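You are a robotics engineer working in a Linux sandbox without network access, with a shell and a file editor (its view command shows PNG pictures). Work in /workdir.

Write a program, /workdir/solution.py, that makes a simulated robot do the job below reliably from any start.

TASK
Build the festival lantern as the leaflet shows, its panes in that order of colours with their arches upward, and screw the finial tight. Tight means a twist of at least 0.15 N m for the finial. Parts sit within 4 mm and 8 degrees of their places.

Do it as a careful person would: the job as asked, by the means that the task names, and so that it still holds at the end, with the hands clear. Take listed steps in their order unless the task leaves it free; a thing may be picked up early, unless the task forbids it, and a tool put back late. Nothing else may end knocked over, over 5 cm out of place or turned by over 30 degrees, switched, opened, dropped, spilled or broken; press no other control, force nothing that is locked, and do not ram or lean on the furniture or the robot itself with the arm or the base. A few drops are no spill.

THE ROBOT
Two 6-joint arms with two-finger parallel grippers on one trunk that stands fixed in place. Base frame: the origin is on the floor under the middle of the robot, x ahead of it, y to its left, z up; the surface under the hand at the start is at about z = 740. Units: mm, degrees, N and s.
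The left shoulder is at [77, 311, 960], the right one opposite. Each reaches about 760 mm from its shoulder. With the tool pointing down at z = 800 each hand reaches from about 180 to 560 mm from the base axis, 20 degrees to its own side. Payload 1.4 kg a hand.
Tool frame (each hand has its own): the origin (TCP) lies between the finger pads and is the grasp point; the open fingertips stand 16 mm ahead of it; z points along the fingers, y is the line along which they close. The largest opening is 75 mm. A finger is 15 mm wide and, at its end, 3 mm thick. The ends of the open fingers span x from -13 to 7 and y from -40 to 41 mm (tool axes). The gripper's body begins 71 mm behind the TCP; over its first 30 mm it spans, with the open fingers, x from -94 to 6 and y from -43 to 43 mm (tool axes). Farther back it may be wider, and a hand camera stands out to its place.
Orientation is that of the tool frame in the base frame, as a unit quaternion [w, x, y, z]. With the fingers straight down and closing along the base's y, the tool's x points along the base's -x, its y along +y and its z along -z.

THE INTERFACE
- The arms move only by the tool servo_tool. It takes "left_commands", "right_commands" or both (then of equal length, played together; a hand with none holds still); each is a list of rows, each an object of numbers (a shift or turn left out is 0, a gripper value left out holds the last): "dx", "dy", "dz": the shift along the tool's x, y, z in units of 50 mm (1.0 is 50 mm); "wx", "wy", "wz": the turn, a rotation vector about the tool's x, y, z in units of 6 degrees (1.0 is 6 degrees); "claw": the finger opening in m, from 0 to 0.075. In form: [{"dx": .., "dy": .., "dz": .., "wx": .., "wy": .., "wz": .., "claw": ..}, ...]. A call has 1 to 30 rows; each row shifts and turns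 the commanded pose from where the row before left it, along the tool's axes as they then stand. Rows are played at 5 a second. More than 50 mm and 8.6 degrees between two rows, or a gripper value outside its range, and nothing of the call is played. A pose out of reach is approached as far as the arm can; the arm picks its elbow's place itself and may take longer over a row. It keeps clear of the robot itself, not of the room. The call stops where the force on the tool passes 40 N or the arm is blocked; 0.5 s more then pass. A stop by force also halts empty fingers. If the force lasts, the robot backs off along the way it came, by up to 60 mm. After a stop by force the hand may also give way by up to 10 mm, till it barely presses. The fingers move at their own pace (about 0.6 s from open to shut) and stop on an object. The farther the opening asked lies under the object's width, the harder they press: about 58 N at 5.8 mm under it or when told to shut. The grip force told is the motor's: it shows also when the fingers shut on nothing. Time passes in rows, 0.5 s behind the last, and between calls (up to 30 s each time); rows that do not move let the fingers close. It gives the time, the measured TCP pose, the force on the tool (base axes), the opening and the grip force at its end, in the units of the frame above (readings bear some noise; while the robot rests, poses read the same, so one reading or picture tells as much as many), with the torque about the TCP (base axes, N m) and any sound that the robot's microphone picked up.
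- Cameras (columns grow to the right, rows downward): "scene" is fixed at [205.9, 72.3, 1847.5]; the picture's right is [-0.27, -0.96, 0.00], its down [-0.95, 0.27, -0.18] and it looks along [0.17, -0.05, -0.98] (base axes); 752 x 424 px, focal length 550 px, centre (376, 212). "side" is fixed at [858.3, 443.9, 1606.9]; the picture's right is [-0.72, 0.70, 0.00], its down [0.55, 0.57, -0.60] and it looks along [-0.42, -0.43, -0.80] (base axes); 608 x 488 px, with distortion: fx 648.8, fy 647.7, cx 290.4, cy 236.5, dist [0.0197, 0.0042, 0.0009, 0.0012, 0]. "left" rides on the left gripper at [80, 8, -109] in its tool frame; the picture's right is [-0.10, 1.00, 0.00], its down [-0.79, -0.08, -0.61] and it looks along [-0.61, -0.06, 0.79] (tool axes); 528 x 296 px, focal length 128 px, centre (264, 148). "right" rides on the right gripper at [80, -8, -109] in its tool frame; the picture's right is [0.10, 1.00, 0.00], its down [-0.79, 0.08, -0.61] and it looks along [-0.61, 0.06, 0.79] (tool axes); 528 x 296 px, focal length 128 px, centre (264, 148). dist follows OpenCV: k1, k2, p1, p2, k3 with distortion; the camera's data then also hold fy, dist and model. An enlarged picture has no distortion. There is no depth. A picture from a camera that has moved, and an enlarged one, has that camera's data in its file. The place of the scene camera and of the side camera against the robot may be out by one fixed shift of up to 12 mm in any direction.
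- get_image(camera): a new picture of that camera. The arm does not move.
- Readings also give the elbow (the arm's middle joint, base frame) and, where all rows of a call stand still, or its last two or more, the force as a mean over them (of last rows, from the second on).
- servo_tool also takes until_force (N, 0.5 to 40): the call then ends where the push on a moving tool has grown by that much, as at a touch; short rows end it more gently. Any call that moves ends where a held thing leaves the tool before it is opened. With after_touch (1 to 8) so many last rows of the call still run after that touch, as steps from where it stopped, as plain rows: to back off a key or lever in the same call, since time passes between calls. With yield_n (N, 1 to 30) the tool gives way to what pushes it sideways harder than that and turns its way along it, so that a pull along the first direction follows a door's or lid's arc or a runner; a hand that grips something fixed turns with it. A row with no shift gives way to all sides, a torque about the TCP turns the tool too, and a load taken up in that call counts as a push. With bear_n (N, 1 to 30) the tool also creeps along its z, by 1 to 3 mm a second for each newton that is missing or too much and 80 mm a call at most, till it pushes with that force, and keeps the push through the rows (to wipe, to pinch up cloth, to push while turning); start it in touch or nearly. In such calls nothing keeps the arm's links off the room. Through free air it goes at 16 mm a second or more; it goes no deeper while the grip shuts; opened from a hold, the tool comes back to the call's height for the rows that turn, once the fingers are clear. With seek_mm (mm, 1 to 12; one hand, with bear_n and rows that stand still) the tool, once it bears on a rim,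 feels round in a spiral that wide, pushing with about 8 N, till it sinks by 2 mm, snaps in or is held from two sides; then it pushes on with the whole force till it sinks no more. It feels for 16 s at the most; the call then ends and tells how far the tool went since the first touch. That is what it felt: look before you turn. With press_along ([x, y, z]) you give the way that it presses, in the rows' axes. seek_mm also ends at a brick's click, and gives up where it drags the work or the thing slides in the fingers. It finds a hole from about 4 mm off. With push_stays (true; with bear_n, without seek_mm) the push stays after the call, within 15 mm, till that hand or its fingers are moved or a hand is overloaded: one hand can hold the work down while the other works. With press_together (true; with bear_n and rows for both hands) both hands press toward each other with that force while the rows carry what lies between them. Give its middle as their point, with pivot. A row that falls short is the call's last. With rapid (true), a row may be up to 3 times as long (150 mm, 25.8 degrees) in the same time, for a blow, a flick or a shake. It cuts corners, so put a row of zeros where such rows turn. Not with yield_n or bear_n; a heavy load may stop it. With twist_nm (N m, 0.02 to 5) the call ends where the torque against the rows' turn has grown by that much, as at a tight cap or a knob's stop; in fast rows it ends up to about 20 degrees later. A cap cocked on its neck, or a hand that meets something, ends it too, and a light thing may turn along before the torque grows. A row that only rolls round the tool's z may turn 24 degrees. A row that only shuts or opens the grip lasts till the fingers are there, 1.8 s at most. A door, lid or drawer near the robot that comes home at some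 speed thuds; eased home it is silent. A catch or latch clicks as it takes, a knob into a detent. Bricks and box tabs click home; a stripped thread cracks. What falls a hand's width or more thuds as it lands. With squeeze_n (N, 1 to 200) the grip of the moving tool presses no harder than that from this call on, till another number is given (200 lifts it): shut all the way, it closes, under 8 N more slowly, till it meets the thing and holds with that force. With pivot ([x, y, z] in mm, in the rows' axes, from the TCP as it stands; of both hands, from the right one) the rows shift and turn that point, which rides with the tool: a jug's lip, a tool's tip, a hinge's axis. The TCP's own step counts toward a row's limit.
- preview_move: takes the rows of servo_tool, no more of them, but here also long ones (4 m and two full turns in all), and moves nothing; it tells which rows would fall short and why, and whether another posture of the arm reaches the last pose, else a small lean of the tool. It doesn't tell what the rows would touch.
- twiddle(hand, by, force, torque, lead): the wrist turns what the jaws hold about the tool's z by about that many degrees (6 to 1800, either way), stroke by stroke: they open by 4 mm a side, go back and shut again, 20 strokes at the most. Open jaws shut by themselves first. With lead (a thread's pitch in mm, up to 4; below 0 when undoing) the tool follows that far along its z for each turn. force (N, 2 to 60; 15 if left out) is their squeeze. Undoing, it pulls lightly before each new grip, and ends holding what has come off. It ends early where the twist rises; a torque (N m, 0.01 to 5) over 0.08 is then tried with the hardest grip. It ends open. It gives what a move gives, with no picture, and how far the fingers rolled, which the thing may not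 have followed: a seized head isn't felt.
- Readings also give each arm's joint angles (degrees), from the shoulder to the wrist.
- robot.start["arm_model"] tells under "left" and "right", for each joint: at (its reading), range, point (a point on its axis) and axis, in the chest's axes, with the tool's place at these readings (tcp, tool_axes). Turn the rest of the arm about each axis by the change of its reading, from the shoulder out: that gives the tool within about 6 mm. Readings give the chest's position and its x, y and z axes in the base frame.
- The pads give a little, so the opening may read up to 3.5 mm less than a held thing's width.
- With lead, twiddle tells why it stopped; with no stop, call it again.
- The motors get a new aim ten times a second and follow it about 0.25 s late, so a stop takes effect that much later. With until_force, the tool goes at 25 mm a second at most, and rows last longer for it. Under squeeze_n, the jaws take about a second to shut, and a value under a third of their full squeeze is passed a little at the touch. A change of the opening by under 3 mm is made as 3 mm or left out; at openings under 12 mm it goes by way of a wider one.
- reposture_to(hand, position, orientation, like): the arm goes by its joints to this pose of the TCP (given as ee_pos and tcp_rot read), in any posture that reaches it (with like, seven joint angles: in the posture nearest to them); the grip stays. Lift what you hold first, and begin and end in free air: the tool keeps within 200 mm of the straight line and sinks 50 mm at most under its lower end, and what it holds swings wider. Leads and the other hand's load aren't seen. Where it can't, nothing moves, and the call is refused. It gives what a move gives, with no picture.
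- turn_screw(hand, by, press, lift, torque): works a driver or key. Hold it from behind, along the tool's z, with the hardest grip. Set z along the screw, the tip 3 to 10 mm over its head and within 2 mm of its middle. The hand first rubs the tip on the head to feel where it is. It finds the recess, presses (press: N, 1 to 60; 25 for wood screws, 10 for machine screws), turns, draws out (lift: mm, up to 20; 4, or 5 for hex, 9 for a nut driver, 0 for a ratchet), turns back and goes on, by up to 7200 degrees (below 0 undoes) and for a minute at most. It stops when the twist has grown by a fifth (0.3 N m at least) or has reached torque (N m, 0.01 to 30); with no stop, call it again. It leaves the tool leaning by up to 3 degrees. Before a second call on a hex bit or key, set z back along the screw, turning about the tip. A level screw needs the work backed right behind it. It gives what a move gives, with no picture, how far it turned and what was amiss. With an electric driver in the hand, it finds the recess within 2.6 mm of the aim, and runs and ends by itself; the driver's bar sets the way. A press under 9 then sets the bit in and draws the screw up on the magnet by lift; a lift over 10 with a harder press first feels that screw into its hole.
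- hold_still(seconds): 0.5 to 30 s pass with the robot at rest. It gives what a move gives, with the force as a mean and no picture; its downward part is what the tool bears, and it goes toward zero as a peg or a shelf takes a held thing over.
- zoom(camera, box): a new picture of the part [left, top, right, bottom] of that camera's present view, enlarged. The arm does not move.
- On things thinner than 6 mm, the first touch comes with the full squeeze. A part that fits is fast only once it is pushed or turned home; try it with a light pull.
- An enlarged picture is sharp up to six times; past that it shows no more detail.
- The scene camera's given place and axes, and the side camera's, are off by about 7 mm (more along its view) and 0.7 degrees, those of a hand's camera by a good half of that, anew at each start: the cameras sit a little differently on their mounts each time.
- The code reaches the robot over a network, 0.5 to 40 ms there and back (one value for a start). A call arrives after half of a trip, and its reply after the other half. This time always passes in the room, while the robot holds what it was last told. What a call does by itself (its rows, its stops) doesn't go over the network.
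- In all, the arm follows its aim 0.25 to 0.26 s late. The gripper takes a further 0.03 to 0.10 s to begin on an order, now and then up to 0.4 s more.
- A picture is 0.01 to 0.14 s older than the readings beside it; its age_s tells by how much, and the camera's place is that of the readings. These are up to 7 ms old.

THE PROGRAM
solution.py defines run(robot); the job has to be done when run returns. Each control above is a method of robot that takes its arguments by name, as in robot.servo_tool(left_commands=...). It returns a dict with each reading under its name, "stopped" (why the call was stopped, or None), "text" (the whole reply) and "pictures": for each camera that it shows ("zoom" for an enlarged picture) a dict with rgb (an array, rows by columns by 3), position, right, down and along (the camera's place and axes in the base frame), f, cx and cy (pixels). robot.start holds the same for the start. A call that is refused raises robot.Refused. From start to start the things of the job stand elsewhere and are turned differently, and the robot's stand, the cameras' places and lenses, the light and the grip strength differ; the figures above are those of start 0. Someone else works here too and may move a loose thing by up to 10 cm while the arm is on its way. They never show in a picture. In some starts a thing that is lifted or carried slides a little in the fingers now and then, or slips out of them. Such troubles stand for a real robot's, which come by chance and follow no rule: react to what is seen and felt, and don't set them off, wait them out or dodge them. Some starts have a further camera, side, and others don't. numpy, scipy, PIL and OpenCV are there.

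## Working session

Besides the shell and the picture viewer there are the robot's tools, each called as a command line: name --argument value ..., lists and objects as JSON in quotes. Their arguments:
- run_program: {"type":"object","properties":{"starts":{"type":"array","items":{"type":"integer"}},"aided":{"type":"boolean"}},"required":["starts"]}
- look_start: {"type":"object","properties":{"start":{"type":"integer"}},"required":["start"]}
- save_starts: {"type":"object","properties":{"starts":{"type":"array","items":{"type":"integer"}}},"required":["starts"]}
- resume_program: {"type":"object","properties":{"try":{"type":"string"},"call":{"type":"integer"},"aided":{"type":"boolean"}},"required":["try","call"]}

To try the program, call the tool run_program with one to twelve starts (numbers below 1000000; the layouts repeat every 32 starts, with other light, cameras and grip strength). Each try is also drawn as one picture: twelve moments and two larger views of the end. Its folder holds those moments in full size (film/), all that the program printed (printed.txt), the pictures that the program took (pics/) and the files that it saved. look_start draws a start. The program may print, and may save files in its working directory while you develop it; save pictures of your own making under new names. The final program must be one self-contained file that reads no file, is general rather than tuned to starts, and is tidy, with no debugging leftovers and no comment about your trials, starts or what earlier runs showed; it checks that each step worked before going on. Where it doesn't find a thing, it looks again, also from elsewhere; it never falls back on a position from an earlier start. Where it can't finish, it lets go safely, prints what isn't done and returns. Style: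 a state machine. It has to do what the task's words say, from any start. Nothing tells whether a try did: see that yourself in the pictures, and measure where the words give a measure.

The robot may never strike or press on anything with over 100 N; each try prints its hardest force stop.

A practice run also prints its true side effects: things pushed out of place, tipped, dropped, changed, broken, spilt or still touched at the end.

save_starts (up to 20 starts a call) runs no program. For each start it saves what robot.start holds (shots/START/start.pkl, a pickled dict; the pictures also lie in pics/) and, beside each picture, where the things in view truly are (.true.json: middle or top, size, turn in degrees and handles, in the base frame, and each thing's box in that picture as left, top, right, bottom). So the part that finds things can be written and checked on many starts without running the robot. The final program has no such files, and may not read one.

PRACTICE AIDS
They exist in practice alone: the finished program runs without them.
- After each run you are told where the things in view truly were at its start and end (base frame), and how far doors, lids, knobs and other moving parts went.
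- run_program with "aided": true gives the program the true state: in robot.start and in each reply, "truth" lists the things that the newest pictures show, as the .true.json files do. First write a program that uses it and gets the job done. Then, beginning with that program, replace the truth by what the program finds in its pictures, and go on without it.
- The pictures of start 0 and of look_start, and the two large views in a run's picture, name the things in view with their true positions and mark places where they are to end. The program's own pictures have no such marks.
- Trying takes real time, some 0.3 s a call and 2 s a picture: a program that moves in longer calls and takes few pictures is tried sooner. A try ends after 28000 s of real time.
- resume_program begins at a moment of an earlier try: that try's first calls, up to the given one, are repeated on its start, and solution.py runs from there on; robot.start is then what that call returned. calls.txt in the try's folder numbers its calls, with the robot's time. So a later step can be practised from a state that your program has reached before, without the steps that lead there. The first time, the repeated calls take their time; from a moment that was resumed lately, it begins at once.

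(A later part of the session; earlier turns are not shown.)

```bash
cd /workdir && cat src/h_arm.py src/i_room.py
```

```text
# ---------------------------------------------------------------------------- cameras and arms

class Setback(Exception):
    """A step has not worked out."""


class Eye:
    """One of the robot's cameras."""

    def __init__(self, robot, name):
        picture = robot.start['pictures'][name]
        axes = squared(np.c_[picture['right'], picture['down'], picture['along']])
        self.robot, self.name, self.body = robot, name, Body(name, T=pose(picture['position'], axes))
        self.balances = []
        self.wide = self.view(picture)

    def view(self, picture, wide=True):
        balance = mat_colour(picture['rgb']) if wide else None
        if balance is not None:
            self.balances.append(balance)
        return View(picture, self.body, np.median(self.balances, 0) if self.balances else USUAL_MAT)

    def look(self):
        self.wide = self.view(self.robot.get_image(camera=self.name)['pictures'][self.name])
        return self.wide

    def zoom(self, point, radius):
        """An enlarged view of what lies within a radius of a point."""
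        size = self.wide.size
        far = max(carry(inverse(self.body.world), point)[2], 30.0)
        half = size * np.clip(radius * self.wide.f / far / size[1], 1 / 12, 0.49)
        middle = np.clip(self.wide.project(point) + 0.5, half, size - half)
        reply = self.robot.zoom(camera=self.name, box=[float(each) for each in np.r_[middle - half, middle + half]])
        return self.view(reply['pictures']['zoom'], wide=False)


class Arm:
    """An arm: where its hand truly is, and how to send it somewhere.

    The readings miss some faults: offsets of the joints, their sag under weight, play in the wrist, and the
    true places of the arm's foot and of its fingers. Each look through the hand's camera tells more about them.
    """

    FAULTS = np.r_[0.4, 0.45, 0.1, 2.2, 1.5, 1.6, 0.05, 0.05, 0.35, 0.9, 0.35, 0.05,
                   16, 12, 16, 0.4, 1.0, 0.7, 0.5, 0.5, 0.5, 0.2, 0.2, 0.2]
    DRIFT = np.r_[0.05, 0.03, 0.03, 0.08, 0.08, 0.08, np.zeros(6), 0.25, 0.25, 0.25, np.zeros(9)]
    PLAY = 11   # the fault that is the first joint's play
    FRICTION = np.r_[0.03, 0.12, 0.06, 0.10, 0.10, 0.10]     # how far each motor trails its aim
    SOFTNESS = np.r_[0.17, 0.17, 0.12, 4.2, 4.2, 6.0]        # and how much farther for each N m
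    ROW = ('dx', 'dy', 'dz', 'wx', 'wy', 'wz')

    def __init__(self, robot, side):
        start = robot.start
        self.robot, self.side, self.outward = robot, side, 1 if side == 'left' else -1
        chest = pose(start['chest position'], squared(np.transpose(start['chest axes'])))
        self.linkage = Linkage(start['arm_model'][side], chest)
        self.tool, self.load, self.ready = Body('hand', T=self.reading_in(start)), None, False
        self.eye = Eye(robot, side)
        self.eye.body.attach(self.tool)
        self.eye.body.solids = CAMERA_SOLIDS
        self.board, self.faults, self.spread = np.eye(4), np.zeros(len(self.FAULTS)), np.diag(self.FAULTS ** 2)
        self.faults[self.PLAY] = 0.12
        self.sense, self.sag = np.zeros(6), np.zeros(6)     # which way each joint last went; how far it rests off its aim
        self.push, self.rub = 0.0, 4.0      # how hard the fingers are to press downward; the force that friction feigns
        self.note(start)
        self.aim = self.read

    # where the hand is

    def reading_in(self, reply):
        return pose(reply[self.side + '_ee_pos'], Rotation.from_quat(np.roll(reply[self.side + '_tcp_rot'], -1)).as_matrix())

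    def note(self, reply):
        self.read, self.stopped = self.reading_in(reply), reply.get('stopped')
        if f'{self.side} hand out of reach' in reply.get('text', ''):
            self.stopped = self.stopped or 'out of reach'
        self.gap = reply[self.side + '_finger_gap']
        self.force, self.torque = np.array(reply[self.side + '_ft_force']), np.array(reply[self.side + '_torque'])
        self.tool.solids = hand_solids(round(self.gap))
        self.locate()

    def locate(self):
        root = pose(self.linkage.root)
        self.foot = inverse(self.board) @ root @ from_step(self.faults[12:18]) @ inverse(root)
        self.fingers = from_step(self.faults[18:])
        self.joints = self.linkage.solve(self.read, clip=True)
        self.joints = self.joints + self.give(self.joints) @ self.faults[:12]
        self.tool.T = self.pose_at(self.joints)

    def levers(self, joints):
        """The levers on each joint of weights at the upper arm, the forearm, the wrist, the gripper and the pads."""
        T, points, axes = self.linkage.chain(joints)
        middles = np.r_[(points[1:3] + points[2:4]) / 2, points[4:5], carry(T, [[-44, 0, -100], PADS[:3, 3]])]
        levers = (np.cross(UP, middles - points[:, None]) * axes[:, None]).sum(-1)
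        return levers * (np.arange(6)[:, None] <= [1, 2, 3, 5, 5])

    def give(self, joints):
        """How far the joints stand from their readings for one unit of each of their faults."""
        load = self.levers(joints) @ [1.0, 1.0, 0.6, 0.9, -self.push / 9.81] / 100
        return np.c_[np.eye(6), np.diag(load)[:, 1:5], np.diag(np.tanh(10 * load))[:, 3], -np.diag(self.sense)[:, 0]]

    def lead(self, joints, push):
        """How far the motors' aims must lie beyond these joint angles for the fingers to press downward so hard."""
        return self.SOFTNESS * self.levers(joints)[:, -1] * push / 1000

    def twist_about(self, point):
        """The torque on the hand about the upright through a point."""
        return self.torque[2] + np.cross(self.tool.T[:3, 3] - point, self.force)[2] / 1000

    def pose_at(self, joints):
        return self.foot @ self.linkage.chain(joints)[0] @ self.fingers

    def joints_for(self, T):
        return self.linkage.solve(inverse(self.foot) @ T @ inverse(self.fingers))

    def margin(self, joints):
        return self.linkage.margin(joints - self.faults[:6])

    def bones(self, joints):
        """The tool's pose at these joint angles, and points along the middle of the forearm and the wrist."""
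        T, points, _ = self.linkage.chain(joints)
        T = self.foot @ T @ self.fingers
        elbow, wrist, hinge = carry(self.foot, points[2:5])
        crossing = carry(T, self.linkage.crossing)
        return T, np.r_[np.linspace(elbow, wrist, 8)[3:], np.linspace(wrist, crossing, 3)[1:],
                        np.linspace(crossing, crossing + 75 * unit(hinge - crossing), 3)[1:]]

    def distance(self, way, other):
        """How near to the other arm this one comes along a way, from middle to middle."""
        def points(arm, joints):
            T, links = arm.bones(joints)
            return np.r_[links, carry(T, [(0, 0, 0), (-70, 0, -80), (-20, 0, -80), (-45, 0, -160), (80, 0, -120)])]

        theirs = points(other, other.joints)
        return min(np.linalg.norm(points(self, joints)[:, None] - theirs, axis=2).min() for joints in way)

    def reading_for(self, joints):
        """What the joints read when they stand at these angles."""
        nearly = joints - self.give(joints) @ self.faults[:12]
        return joints - self.give(nearly) @ self.faults[:12]

    def effects(self):
        """How the hand's pose, in its own frame, depends on the faults."""
        T, points, axes = self.linkage.chain(self.joints)
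        points, axes = np.r_[points, [self.linkage.root] * 3], np.r_[axes, np.eye(3)]
        turns = np.c_[np.radians(np.cross(axes, T[:3, 3] - points)) @ T[:3, :3], axes @ T[:3, :3]].T
        return np.c_[turns[:, :6] @ self.give(self.joints), np.r_[T[:3, :3].T, np.zeros((3, 3))], turns[:, 6:], np.eye(6)]

    def doubt(self, wobble=1.0):
        """The covariance of the hand's pose before a look."""
        self.spread = self.spread + np.diag((wobble * self.DRIFT) ** 2)
        return self.effects() @ self.spread @ self.effects().T

    def forget(self):
        self.spread = np.diag(self.FAULTS ** 2)

    def learn(self, seen, doubt):
        """Takes in the pose of the hand that a look has shown, and its covariance."""
        effects = self.effects()
        before = effects @ self.spread @ effects.T
        gain = self.spread @ effects.T @ np.linalg.inv(before)
        for _ in range(2):
            self.locate()
            self.faults = self.faults + gain @ to_step(inverse(self.tool.T) @ seen)
        self.spread = self.spread - gain @ (before - doubt) @ gain.T
        self.locate()

    # moving it

    def play(self, readings, claw=None, **options):
        """Aims the tool at one pose after another, a row each if it is near. Tells whether all rows were played."""
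        aims = [self.aim]
        for goal in readings:
            start, (far, angle) = aims[-1], apart(aims[-1], goal)
            count = math.ceil(max(far / 48, angle / 8.3, 0.1))
            aims += [between(start, goal, (k + 1) / count) for k in range(count)]
        steps = [to_step(inverse(a) @ b) / [50, 50, 50, 6, 6, 6] for a, b in zip(aims, aims[1:])]
        rows = [dict(zip(self.ROW, map(float, step))) for step in steps]
        if claw is not None:
            rows[0]['claw'] = float(np.clip(claw, 0, 75)) / 1000
        for first in range(0, len(rows), 30):
            self.note(self.robot.servo_tool(**{self.side + '_commands': rows[first:first + 30]}, **options))
            if self.stopped:
                self.aim, self.push = self.read, 0.0
                return False
            self.aim = aims[min(first + 30, len(rows))]
        return True

    def aims_for(self, way, push):
        """The aims that take the joints along a way, with a lead for their friction, their play and the push."""
        aims = []
        for before, joints, self.push in zip([self.joints] + way, way, np.linspace(self.push, push, len(way) + 1)[1:]):
            self.sense = np.clip(self.sense + (joints - before) / 0.08, -1, 1)
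            lead = self.sense * self.FRICTION + self.sag + self.lead(joints, self.push)
            aims.append(self.linkage.chain(self.reading_for(joints) + lead)[0])
        return aims

    def follow(self, way, claw=None, free=True, push=0.0):
        """Moves by these joint angles, ending with this push; free tells that nothing is touched on the way."""
        start, aims = self.aim, self.aims_for(way, push)
        self.play(aims + aims[-1:] * (3 if push else 1), claw)
        trouble = self.stopped
        if norm(self.force) > (12 + 2 * self.rub if free else push + 25) or 'force' in (trouble or ''):
            trouble = trouble or 'it has touched something'
            reached = int(np.argmin([apart(aim, self.read)[0] for aim in aims]))
            self.play(([start] + aims)[reached::-1][:5] + [([start] + aims)[max(reached - 4, 0)]])
        if trouble:
            raise Setback(f'the {self.side} arm was stopped: {trouble}')
        if free:
            trail = self.linkage.solve(self.aim, True) - self.linkage.solve(self.read, True)
            self.sag = np.clip(0.4 * self.sag + 0.6 * (trail - self.sense * self.FRICTION), -1, 1)
            self.rub += 0.2 * (norm(self.force) - self.rub)

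    def line(self, start, end, pace):
        """Joint angles along the straight line between two poses."""
        far, angle = apart(start, end)
        count = math.ceil(max(far, 4.5 * angle, 0.01) / pace)
        way = self.joints_for(np.array([between(start, end, (k + 1) / count) for k in range(count)]))
        if self.margin(way).min() < 0:
            raise Setback(f'the {self.side} arm cannot reach there')
        return list(way)

    def glide(self, T, pace=8.0, free=True):
        self.follow(self.line(self.tool.T, T, pace), free=free)

    def grips(self, width):
        return max(0.8, width - 4.5) < self.gap < width + 2.5

    def open(self, gap):
        self.play([self.aim] * 3, gap)

    def shut(self, squeeze):
        self.play([self.aim] * 6, 0, squeeze_n=squeeze)


# ---------------------------------------------------------------------------- what is in the way

class Bulk:
    """The room that a hand takes up at one opening, with what it holds, in the tool's frame."""

    def __init__(self, hulls):
        self.skin = np.concatenate([hull.skin(7.0) for hull in hulls])
        self.low, self.high = self.skin.min(0), self.skin.max(0)
        self.hulls = hulls

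    @staticmethod
    @functools.cache
    def of_hand(gap):
        camera = box((70, -25, -140), (108, 25, -102))
        stalk = Hull(np.r_[camera, box((-20, -20, -150), (-10, 20, -105))], 'finger')
        heel = Hull(box((-98, -27 - gap / 2, -70), (-66, 27 + gap / 2, -50)), 'finger')
        return Bulk(hand_solids(gap) + [stalk, heel])

    @staticmethod
    def of_load(part):
        low, high = part.skin.min(0), part.skin.max(0)
        if part.name in PANE_COLOURS:
            corners = box(low, high)
        else:
            corners = [polar(1.035 * high[1], angle, z) for angle in range(0, 360, 30) for z in (low[2], high[2])]
        return Bulk([Hull(carry(part.T, corners), 'other')])

    def distance(self, points, limit):
        points = points[((points > self.low - limit) & (points < self.high + limit)).all(1)]
        return min([limit] + [distance_to(hull, points) for hull in self.hulls])


def distance_to(hull, points):
    return (hull.planes[:, :3] @ points.T + hull.planes[:, 3:]).max(0).min(initial=np.inf)


class Room:
    """The things round the robot, as far as they are known."""

    FAR = 25.0

    def __init__(self, board, leaflet):
        self.fixtures, self.parts = fixtures(), []
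        self.mishaps = []   # poses of a hand in which something has gone wrong
        _, mat, self.base, stands = self.fixtures
        self.fittings, self.stands = (np.concatenate([solid.skin(3.0) for solid in solids])
                                      for solids in (self.base.solids[1:], stands.solids))
        table = box((-400, -1000, -60), (600, 1000, TABLE_Z))
        self.leaflet = Body('leaflet', [Hull(np.r_[LEAFLET, LEAFLET * [0, 1, 0] + [150, 0, 0]], 'other')], leaflet)
        leaflet = carry(leaflet, (self.leaflet.solids[0].corners - [75, 0, 0]) * [1.12, 1.02, 1.1] + [75, 0, 0])
        chest = carry(inverse(board), box((-100, -450, 600), (163, 450, 853)))
        self.floors = [Hull(table, 'table'), mat.solids[0]]
        shoulders = [carry(inverse(board), [polar(67, angle, z) + [60, y, 0] for angle in range(0, 360, 30) for z in (600, 1000)])
                     for y in (-300, 300)]
        self.walls = [Hull(corners, 'other') for corners in [leaflet, chest] + shoulders]

    def scene(self, *without):
        return self.fixtures + [self.leaflet] + [part for part in self.parts if part not in without]

    def obstacles(self, *without):
        parts = [part for part in self.parts if part not in without and (part.parent is None or part.rides_on(self.base))]
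        return np.concatenate([self.stands, carry(self.base.T, self.fittings)] + [carry(part.world, part.skin) for part in parts])

    def clearance(self, arm, joints, bulks, obstacles):
        """How far a hand, its load and its wrist are from the ground, and from all other things."""
        T, links = arm.bones(joints)
        skin = carry(T, np.concatenate([bulk.skin for bulk in bulks]))
        obstacles = obstacles[np.abs(obstacles - T[:3, 3]).max(1) < 330]
        local = carry(inverse(T), obstacles)
        high = obstacles[obstacles[:, 2] > links[:, 2].min() - 70][::3]
        around = [bulk.distance(local, self.FAR) for bulk in bulks]
        around += [min(distance_to(wall, skin) - 4, distance_to(wall, links) - 42) for wall in self.walls]
        around.append(np.linalg.norm(high[:, None] - links, axis=2).min(initial=np.inf) - 42)
        below = [distance_to(floor, skin) for floor in self.floors]
        below.append(distance_to(self.base.solids[0], carry(inverse(self.base.T), skin)))
        return min(self.FAR, *below), min(around)
```

```bash
cd /workdir && cat src/g_find.py src/e_kit.py
```

```text
# ---------------------------------------------------------------------------- finding things

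UPRIGHT, UPSIDE_DOWN, LYING = np.eye(3), turn([180, 0, 0]), turn([0, 90, 0])
RESTS = {   # the ways each part can lie, with the headings that differ
    'holder': [(UPRIGHT, 1), (UPSIDE_DOWN, 1), (LYING, 12)], 'candle': [(UPRIGHT, 1), (LYING, 24)],
    'pillar': [(LYING, 48)], 'ring': [(UPRIGHT @ turn([0, 0, 10 * k]), 1) for k in range(6)],
    'dome': [(UPRIGHT, 1), (turn([0, 140, 0]), 24)], 'bead': [(UPRIGHT, 1), (LYING, 12)],
    'finial': [(UPRIGHT, 1), (LYING, 24), (turn([0, 121, 0]), 24)],
    **{colour: [(LYING, 36), (UPRIGHT, 24)] for colour in PANE_COLOURS},
}


class Part(Body):
    """A loose part. Its origin is in the middle of its underside."""

    def __init__(self, name, T=None, steady=False):
        super().__init__(name, SOLIDS[name], T)
        self.steady = steady    # in a stand or in the lantern, so that it can serve as a landmark
        self.perched = False    # caught on something over the ground
        self.known = False      # seen from near by since it last came to rest
        self.middle = self.solids[0].middle
        self.skin = np.concatenate([solid.skin(3.0) for solid in self.solids])
        self.radius = np.linalg.norm(self.skin - self.middle, axis=1).max()
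        self.half_width = self.skin[:, 1].max()
        self.blur = 0.35 / self.half_width

    @property
    def centre(self):
        return carry(self.world, self.middle)

    def doubt(self, shift, tilt, spin=None, about=None):
        """A covariance of its pose, for shifts along the world's axes and turns about its middle or another point."""
        frame = pose(self.middle if about is None else about, self.world[:3, :3].T)
        return scatter(frame, np.r_[np.broadcast_to(shift, 3), tilt, tilt, tilt if spin is None else spin])

    def doubt_in_hand(self, slide):
        """A covariance of its pose between two finger pads, where it can slide up or down and pivot."""
        play = 0.2 * slide
        return self.doubt((0, 0, slide), 0) + scatter(inverse(self.T) @ PADS, [play, 0.2, play, 0.3, 1.6 * slide, 0.3])

    def height_over_ground(self, T):
        points = carry(T, self.skin)
        return float((points[:, 2] - ground(points)).min())

    def slide_from(self, T):
        """How far its ends lie from where they would at another pose."""
        ends = [np.zeros(3), 2 * self.middle]
        return float(np.linalg.norm(carry(self.T, ends) - carry(T, ends), axis=1).max())

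    def level(self, within):
        """Sets it exactly as it would rest if it lies nearly so on even ground, and tells whether it does."""
        axis, points = self.T[:3, 2], carry(self.T, self.skin)
        if np.ptp(ground(points[points[:, 2] < points[:, 2].min() + 0.4 * self.radius])) > 0:
            return False
        for rest, _ in RESTS[self.name]:
            goal = np.r_[unit(axis[:2]) * norm(rest[:2, 2]), rest[2, 2]]
            rotation = swing_onto(axis, goal) @ self.T[:3, :3]
            if self.name in PANE_COLOURS:
                rotation = swing_onto(rotation[:, 1], rotation[:, 1] * [1, 1, 0]) @ rotation
            if norm(turn_vector(rotation @ self.T[:3, :3].T)) < within:
                self.T = pose(self.centre - rotation @ self.middle, rotation)
                return True
        return False

    def guises(self):
        """Its pose, and for the bead also the one with its two ends changed over; the more upright first."""
        poses = [self.T] + [self.T @ pose(2 * self.middle, UPSIDE_DOWN)] * (self.name == 'bead')
        return [T for T in poses if T[2, 2] > max(each[2, 2] for each in poses) - 1]

    def land(self, eye):
        """Shifts it along the line of sight till it rests on the ground, for pictures tell little of distance."""
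        sight = unit(self.centre - eye)
        self.T = shifted(self.T, sight * np.clip(self.height_over_ground(self.T) / max(-sight[2], 0.5), -8, 8))

    def resting(self, place, rotation):
        """Its pose on the ground with its middle over this place, leaning on the mat's edge where it would."""
        beyond = np.r_[MAT_LOW - place[:2], place[:2] - MAT_HIGH]
        axis = [(0, -1, 0), (1, 0, 0), (0, 1, 0), (-1, 0, 0)][beyond.argmax()]
        poses = []
        for lean in (0, 5, 9, 14, 19, 25) if -3 < beyond.max() < self.radius else (0,):
            leaning = turn(np.multiply(axis, lean)) @ rotation
            T = pose(np.r_[place[:2], 0] - leaning @ self.middle, leaning)
            poses.append(shifted(T, -self.height_over_ground(T) * UP))
        return min(poses, key=lambda T: carry(T, self.middle)[2])


def ground(points):
    """The height of the table, the mat or the lantern's base under each point."""
    flat = np.asarray(points)[..., :2]
    on_base = (np.abs(flat @ np.array([polar(1, angle)[:2] for angle in (0, 60, 120)]).T) < 76).all(-1)
    return np.where(on_base, FLOOR_Z, np.where(((flat > MAT_LOW) & (flat < MAT_HIGH)).all(-1), 0.0, TABLE_Z))


def find_board(view, height):
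    """The board's pose in the frame of the view's camera, from the outline of its blue mat at about this height."""
    cell = 6.0
    x, y = np.mgrid[0:1000:cell, -900:900:cell]
    pixels = view.project(np.stack([x, y, np.full_like(x, height)], -1))
    blue = np.tanh(likelihood(view.colour(pixels), MATERIAL['mat']) - 1.0) * view.inside(pixels)
    best = (-np.inf, None)
    for yaw in range(-30, 31, 2):
        around = np.mgrid[-50:51, -90:91].transpose(1, 2, 0) * cell @ turn([0, 0, yaw])[:2, :2]
        beyond = np.maximum(MAT_LOW - around, around - MAT_HIGH).max(-1)
        shape = np.where(beyond < 0, 1.0, -1.0) * (np.abs(beyond) < 40)
        score = cv2.filter2D(blue.astype(np.float32), -1, shape.astype(np.float32), borderType=cv2.BORDER_CONSTANT)
        i = np.unravel_index(score.argmax(), score.shape)
        best = max(best, (score[i], spun(yaw, (x[i], y[i], height))), key=lambda pair: pair[0])
    return best[1]


def find_leaflet(view):
    """The leaflet's pose, from its pale lower outline against the table."""
    outline = np.concatenate([np.linspace(a, b, 30) for a, b in (LEAFLET[:2], LEAFLET[[1, 2]], LEAFLET[[0, 3]])])
    outline = outline[outline[:, 2] < 200]
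    inward = 7 * np.where(outline[:, 2:] == 0, unit(LEAFLET[3] - LEAFLET[0]), -np.sign(outline * [0, 1, 0]))
    places = np.mgrid[130:280:5, -150:151:6, TABLE_Z:TABLE_Z + 1].reshape(3, -1).T
    best = (-np.inf, None)
    for yaw in range(-22, 23, 2):
        pixels = [view.project(places[:, None] + carry(spun(yaw), outline + side * inward)) for side in (1, -1)]
        inner, outer = (np.tanh((view.colour(each) @ [-1, 1, 0] + 0.44) / 0.08) for each in pixels)
        score = ((inner - outer) * view.inside(pixels[0]) * view.inside(pixels[1])).sum(1)
        best = max(best, (score.max(), spun(yaw, places[score.argmax()])), key=lambda pair: pair[0])
    return best[1]


def window(view, part, wider, cells):
    """A square grid of pixels round a part, and the size in mm of one of its cells at the part's distance."""
    far = max(carry(inverse(view.camera.world), part.centre)[2], 1.1 * part.radius)
    middle = view.project(part.centre)
    half = wider * part.radius * view.f / far * math.hypot(1, norm(middle - view.centre) / view.f)
    steps = np.linspace(-half, half, cells)
    return middle + np.stack(np.meshgrid(steps, steps), -1), 2 * half / (cells - 1) * far / view.f


def evidence(view, part, others):
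    """How much of a part's area in a view (in mm²) looks like it rather than like what lies behind; and that area."""
    pixels, cell = window(view, part, 1.15, 64)
    pixels = pixels[view.inside(pixels)]
    depth, material, _ = view.cast([part], pixels)
    pixels, material, depth = (each[np.isfinite(depth)] for each in (pixels, material, depth))
    behind_depth, behind, _ = view.cast(others, pixels)
    shows = (depth < behind_depth) & (material != behind)
    if not shows.any():
        return 0.0, 0.0
    votes = vote(view.colour(pixels[shows][None])[0], material[shows], behind[shows])
    return float(votes.sum()) * cell ** 2, int(shows.sum()) * cell ** 2


def borne_out(part, match, views, others):
    """Whether the pictures show a part where a match has put it: by its edges, or by fewer of them and its colours."""
    if match.shows(part):
        return True
    good, area = np.sum([evidence(view, part, others) for view in views], 0)
    return match.support(part)[1] > 0.2 and good > 0.6 * max(area, 50.0)


def likely_places(view, part, others, low, high, count):
    """Places between two corners where a view has the part's colours and the other models do not explain them."""
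    cell = 3.0
    x, y = np.mgrid[low[0]:high[0]:cell, low[1]:high[1]:cell]
    points = np.stack([x, y, ground(np.stack([x, y], -1)) + 8.0], -1)
    pixels = view.project(points)
    shows = view.inside(pixels)
    if not shows.any():
        return []
    behind, colour = view.cast(others, pixels[shows])[1], view.colour(pixels)[shows]
    materials = {int(material) for solid in part.solids for material in solid.material} - {MATERIAL['finger'], MATERIAL['bore']}
    gain = np.zeros(x.shape, np.float32)
    gain[shows] = np.max([vote(colour, material, behind) for material in materials], 0) * (behind != MATERIAL['other'])
    spot, around = (cv2.GaussianBlur(np.maximum(gain, 0), (0, 0), size * part.radius / cell) for size in (0.45, 1.3))
    gain = spot - around
    places = []
    while len(places) < count and gain.max() > 0.03:
        i = np.unravel_index(gain.argmax(), gain.shape)
        places.append((float(gain[i]), view, points[i]))
        gain[np.hypot(x - x[i], y - y[i]) < 1.3 * part.radius] = 0
    return places


def likely_poses(view, part, others, place):
    """For each way that a part can lie, the pose near a place that suits a view best; for two headings if they differ."""
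    part.T = part.resting(place, RESTS[part.name][0][0])
    part.T = shifted(part.T, view.on_level(view.project(place), part.centre[2]) - part.centre)
    place = part.centre
    pixels, _ = window(view, part, 2.0, 72)
    colour, (behind_depth, behind, _) = view.colour(pixels), view.cast(others, pixels.reshape(-1, 2))
    shows = view.inside(pixels) & (behind_depth.reshape(72, 72) > norm(place - view.camera.world[:3, 3]) - 2 * part.radius)
    votes = {int(material): (vote(colour, material, behind.reshape(72, 72)) * shows).astype(np.float32)
             for solid in part.solids for material in solid.material}
    found = []
    for rest, headings in RESTS[part.name]:
        tried = []
        for k in range(headings):
            rotation = turn([0, 0, 360 * k / headings]) @ rest
            part.T = part.resting(place, rotation)
            depth, material, _ = view.cast([part], pixels[14:-14, 14:-14].reshape(-1, 2))
            material = np.where(np.isfinite(depth), material, -1).reshape(44, 44)
            score = sum(cv2.matchTemplate(votes[m], (material == m).astype(np.float32), cv2.TM_CCORR) for m in votes)
            row, column = np.unravel_index(score.argmax(), score.shape)
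            moved = view.on_level(view.project(part.centre) + pixels[row, column] - pixels[14, 14], part.centre[2])
            tried.append((float(score.max()), part.resting(moved, rotation)))
        best = max(range(headings), key=lambda k: tried[k][0])
        found += [(tried[k][0], view, tried[k][1]) for k in {best, (best + headings // 2) % headings}]
    return found


def settle(view, part, others):
    """Matches a resting part to a view, freely and then lying flat. Keeps the better, and gives how well it is borne out."""
    def match(shift, tilt, searches):
        part.land(view.camera.world[:3, 3])
        return Match([view], others + [part], {part: part.doubt(shift, tilt, 12)}, searches, [part], 3.0)

    def score(match):
        (good, area), edges = evidence(view, part, others), match.support(within=2.0)[1]
        least = max(0.35 * area, min(0.25 * part.radius, 0.6 * part.half_width) * part.radius)
        unusual = part.name == 'holder' and part.T[2, 2] < 0.8
        return good * edges * (good > least and edges > 0.4) * (0.7 if unusual else 1.0)

    match((6, 6, 2), 8, [14, 9, 6])
    best = (0.85 * score(match((3, 3, 1.5), 8, [6, 4])), part.T)
    if part.level(22):
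        match((3, 3, 0.5), 0.2, [7, 5])
        best = max(best, (score(match((1, 1, 0.3), 0.2, [4])), part.T), key=lambda pair: pair[0])
    part.T = best[1]
    return best[0]


def find_part(views, part, others, low=(-240, -700), high=(340, 480), expected=False):
    """Searches the views for a part that rests between two corners. Sets its pose and tells whether it was found."""
    before, places = part.T, []
    for _, view, place in sorted((each for view in views for each in likely_places(view, part, others, low, high, 4)),
                                 key=lambda each: -each[0]):
        if len(places) < (3 if expected else 7) and all(norm(place - other) > 0.6 * part.radius for _, other in places):
            places.append((view, place))
    poses = sorted((each for view, place in places for each in likely_poses(view, part, others, place)), key=lambda each: -each[0])
    best = (0.0, before)
    for _, view, T in [(0, views[0], before)] * expected + poses[:6 if expected else 10]:
        part.T = T
        score = settle(view, part, others) * (1.1 if T is before else 1.0)
        best = max(best, (score, part.T), key=lambda pair: pair[0])
    part.T = best[1]
    return best[0] > 0


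def find_among(views, part, others, poses, doubt):
    """Matches a part to the views from each of some poses, and keeps the best. Tells whether that one is borne out."""
    best = (0.0, poses[0])
    for T in poses:
        part.T = T
        match = Match(views, others + [part], {part: doubt()}, [18, 11, 7, 4], [part])
        good, area = np.sum([evidence(view, part, others) for view in views], 0)
        count, edges = match.support(within=2.0)
        if good > 0.35 * area and edges > 0.45 and count > 10:
            best = max(best, (good / area * edges * (1.15 if T is poses[0] else 1), part.T), key=lambda pair: pair[0])
    part.T = best[1]
    return best[0] > 0

# ---------------------------------------------------------------------------- the kit and the hands

TABLE_Z, TABLE_LOW, TABLE_HIGH = -9.0, (-230.0, -750.0), (420.0, 480.0)
LEAFLET = np.array([(0, -211, 0), (0, 211, 0), (130, 211, 268), (130, -211, 268)], float)   # about the middle of its foot
MAT_LOW, MAT_HIGH = np.array([-200.0, -410.0]), np.array([120.0, 410.0])
FLOOR_Z, RIM_Z = 16.0, 28.0     # the top of the lantern's base, and of its sockets and rails
SOCKET_RADIUS = 66.0
SLOT_RADIUS = SOCKET_RADIUS * math.cos(math.pi / 6)
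PILLAR_STANDS = [pose((x, y, 0)) for x in (-100, -25, 50) for y in (145, 200)]
PANE_STANDS = [pose((x, y, 0)) for x in (-100, -25, 50) for y in (272, 352)]
PANE_COLOURS = ('green', 'blue', 'pink')    # as on the leaflet: from the back round to the left, twice


def rail(T, profile, material, faces=()):
    """A bar along y beside a pane's foot, with this profile of (x, z)."""
    return Hull(carry(T, [(x, y, z) for x, z in profile for y in (-22.6, 22.6)]), material, faces)


def fixtures():
    """The table, the board, the lantern's base and the stands."""
    tops = [(UP, 'wood')] + [(polar(1, angle, 0.85), 'wood') for angle in range(0, 360, 60)]
    base = [Hull(hexagon(76.2, 0) + hexagon(76.2, 14.1) + hexagon(74.6, FLOOR_Z), 'wood side', tops),
            Lathe([(26.4, FLOOR_Z, 'brass side'), (26.4, 20.4, 'brass'), (23.8, 20.4, 'brass side'), (23.8, FLOOR_Z, '')])]
    for angle in range(0, 360, 60):
        base.append(Lathe([(8.5, FLOOR_Z, 'brass side'), (8.5, RIM_Z, 'brass'), (5.8, RIM_Z, 'brass'),
                           (4.8, RIM_Z - 1, 'brass side'), (4.8, FLOOR_Z, '')], polar(SOCKET_RADIUS, angle + 30)))
        for side in (0, 180):
            T = spun(angle + side, polar(SLOT_RADIUS, angle))
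            profile = [(2.25, FLOOR_Z), (5.65, FLOOR_Z), (5.65, RIM_Z), (3.65, RIM_Z), (2.25, RIM_Z - 1.4)]
            base.append(rail(T, profile, 'brass side', [(UP, 'brass'), (T[:3, :3] @ [-1, 0, 1], 'brass')]))
    stands = [Lathe([(9.45, 0, 'stand'), (9.45, 11.8, 'stand'), (5, 11.8, 'stand'), (5, 0, '')], T[:3, 3])
              for T in PILLAR_STANDS]
    stands += [rail(T @ spun(side), [(2.4, 0), (5.3, 0), (5.3, 11), (2.4, 11)], 'stand')
               for T in PANE_STANDS for side in (0, 180)]
    return [Body('table', [Hull(box((*TABLE_LOW, -40), (*TABLE_HIGH, TABLE_Z)), 'table')]),
            Body('board', [Hull(box((*MAT_LOW, TABLE_Z), (*MAT_HIGH, 0)), 'board', [(UP, 'mat')])]),
            Body('base', base), Body('stands', stands)]


def pane_solids(colour):
    arch = [(18, 15.5), (18, 60), (15, 69), (0, 79.5)]
    window = [(x, side * y, z) for x in (-2.05, 2.05) for side in (-1, 1) for y, z in arch]
    return [Hull(box((-2, -23.5, 0), (2, 23.5, 86)), colour, [((1, 0, 0), 'frame'), ((-1, 0, 0), 'frame')]),
            Hull(window, colour)]


SOLIDS = {
    'holder': [Lathe([(0, 0, 'gilt'), (23, 0, 'gilt'), (23, 16, 'brass'), (19.7, 16, 'gilt'), (19.7, 8, 'brass'),
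                      (0, 8, '')])],
    'candle': [Lathe([(0, 0, 'wax'), (19, 0, 'wax'), (19, 29.8, 'wax'), (18.1, 30.7, 'wax'), (1.5, 30.7, 'flame'),
                      (4.5, 38.5, 'flame'), (3.6, 45, 'flame'), (0, 52, '')])],
    'pillar': [Lathe([(0, 0, 'gilt'), (3.4, 0, 'gilt'), (4.5, 2.5, 'gilt'), (4.5, 12, 'wood side'), (7.2, 12, 'wood side'),
                      (7.2, 14.5, 'frame'), (7.2, 19, 'wood side'), (7.2, 83, 'frame'), (7.2, 87.5, 'wood side'),
                      (7.2, 90, 'wood side'), (3.9, 90, 'gilt'), (3.9, 100, 'gilt'), (0.8, 106, 'gilt'), (0, 106, '')])],
    'ring': [Hull(hexagon(71, 0) + hexagon(71, 12), 'wood side', [(UP, 'wood'), (-UP, 'wood')],
                  [(0, 0, 45.8)] + [(*polar(SOCKET_RADIUS, 30 + 60 * k)[:2], 4.5) for k in range(6)])],
    'dome': [Lathe([(0, 0, 'gilt'), (44, 0, 'gilt'), (44, 7.2, 'gilt'), (52, 7.2, 'gilt'), (52, 10, 'gilt'), (47.6, 10, 'red')]
                   + [(47.6 * math.cos(a), 16 + 36.8 * math.sin(a), 'red') for a in np.linspace(0.02, 1.25, 8)]
                   + [(11.2, 51.9, 'gilt'), (11.2, 54.6, 'gilt'), (8.8, 54.6, 'gilt'), (8.8, 68, 'gilt'),
                      (2.9, 68, 'gilt'), (2.9, 88, 'gilt'), (1.5, 90, 'gilt'), (0, 90, '')])],
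    'bead': [Lathe([(3.5, 1.2, 'bead'), (4.8, 0, 'bead'), (9.1, 0, 'bead'), (12.6, 3, 'bead'), (12.6, 11.3, 'bead'),
                    (9.1, 14.3, 'bead'), (4.8, 14.3, 'bead'), (3.5, 13.1, 'finger'), (3.5, 1.2, '')])],
    'finial': [Lathe([(0, 12, 'bore'), (3.3, 12, 'bore'), (3.3, 0, 'gilt'), (10, 0, 'gilt'), (12.75, 2.2, 'gilt'),
                      (12.75, 14, 'gilt'), (6, 20.3, 'gilt'), (0.9, 34, 'gilt'), (0, 34, '')])],
    **{colour: pane_solids(colour) for colour in PANE_COLOURS},
}

PADS = pose((0.8, 0, 12))   # where the fingers take things, in the tool's frame
FINGER = ((16, -5, 6.7, 2.7), (-11.8, -26.1, 7.4, 7.1), (-44.5, -62, 7, 21.2), (-60, -94, 7, 27))  # z, x, x, thickness


@functools.cache
def hand_solids(gap):
    """The fingers at this opening, the gripper's body and the wrist, in the tool's frame."""
    solids = [Hull(box((-94, -45, -101), (7, 45, -60)), 'finger'), Hull(box((-80, -36, -200), (-10, 36, -101)), 'finger')]
    for side in (1, -1):
        rings = [[(x, side * (gap / 2 + y), z) for x in (low, high) for y in (0, thick)] for z, low, high, thick in FINGER]
        solids += [Hull(a + b, 'finger') for a, b in zip(rings, rings[1:])]
    return solids


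CAMERA_SOLIDS = [Hull(box((-12, -12, -27), (12, 12, -3)), 'finger'),     # its case and its stalk, in its own frame
                 Hull(np.r_[box((-6, -10, -21), (6, -10, -9)), box((-6, -85, 20), (6, -85, 32))], 'finger')]
```

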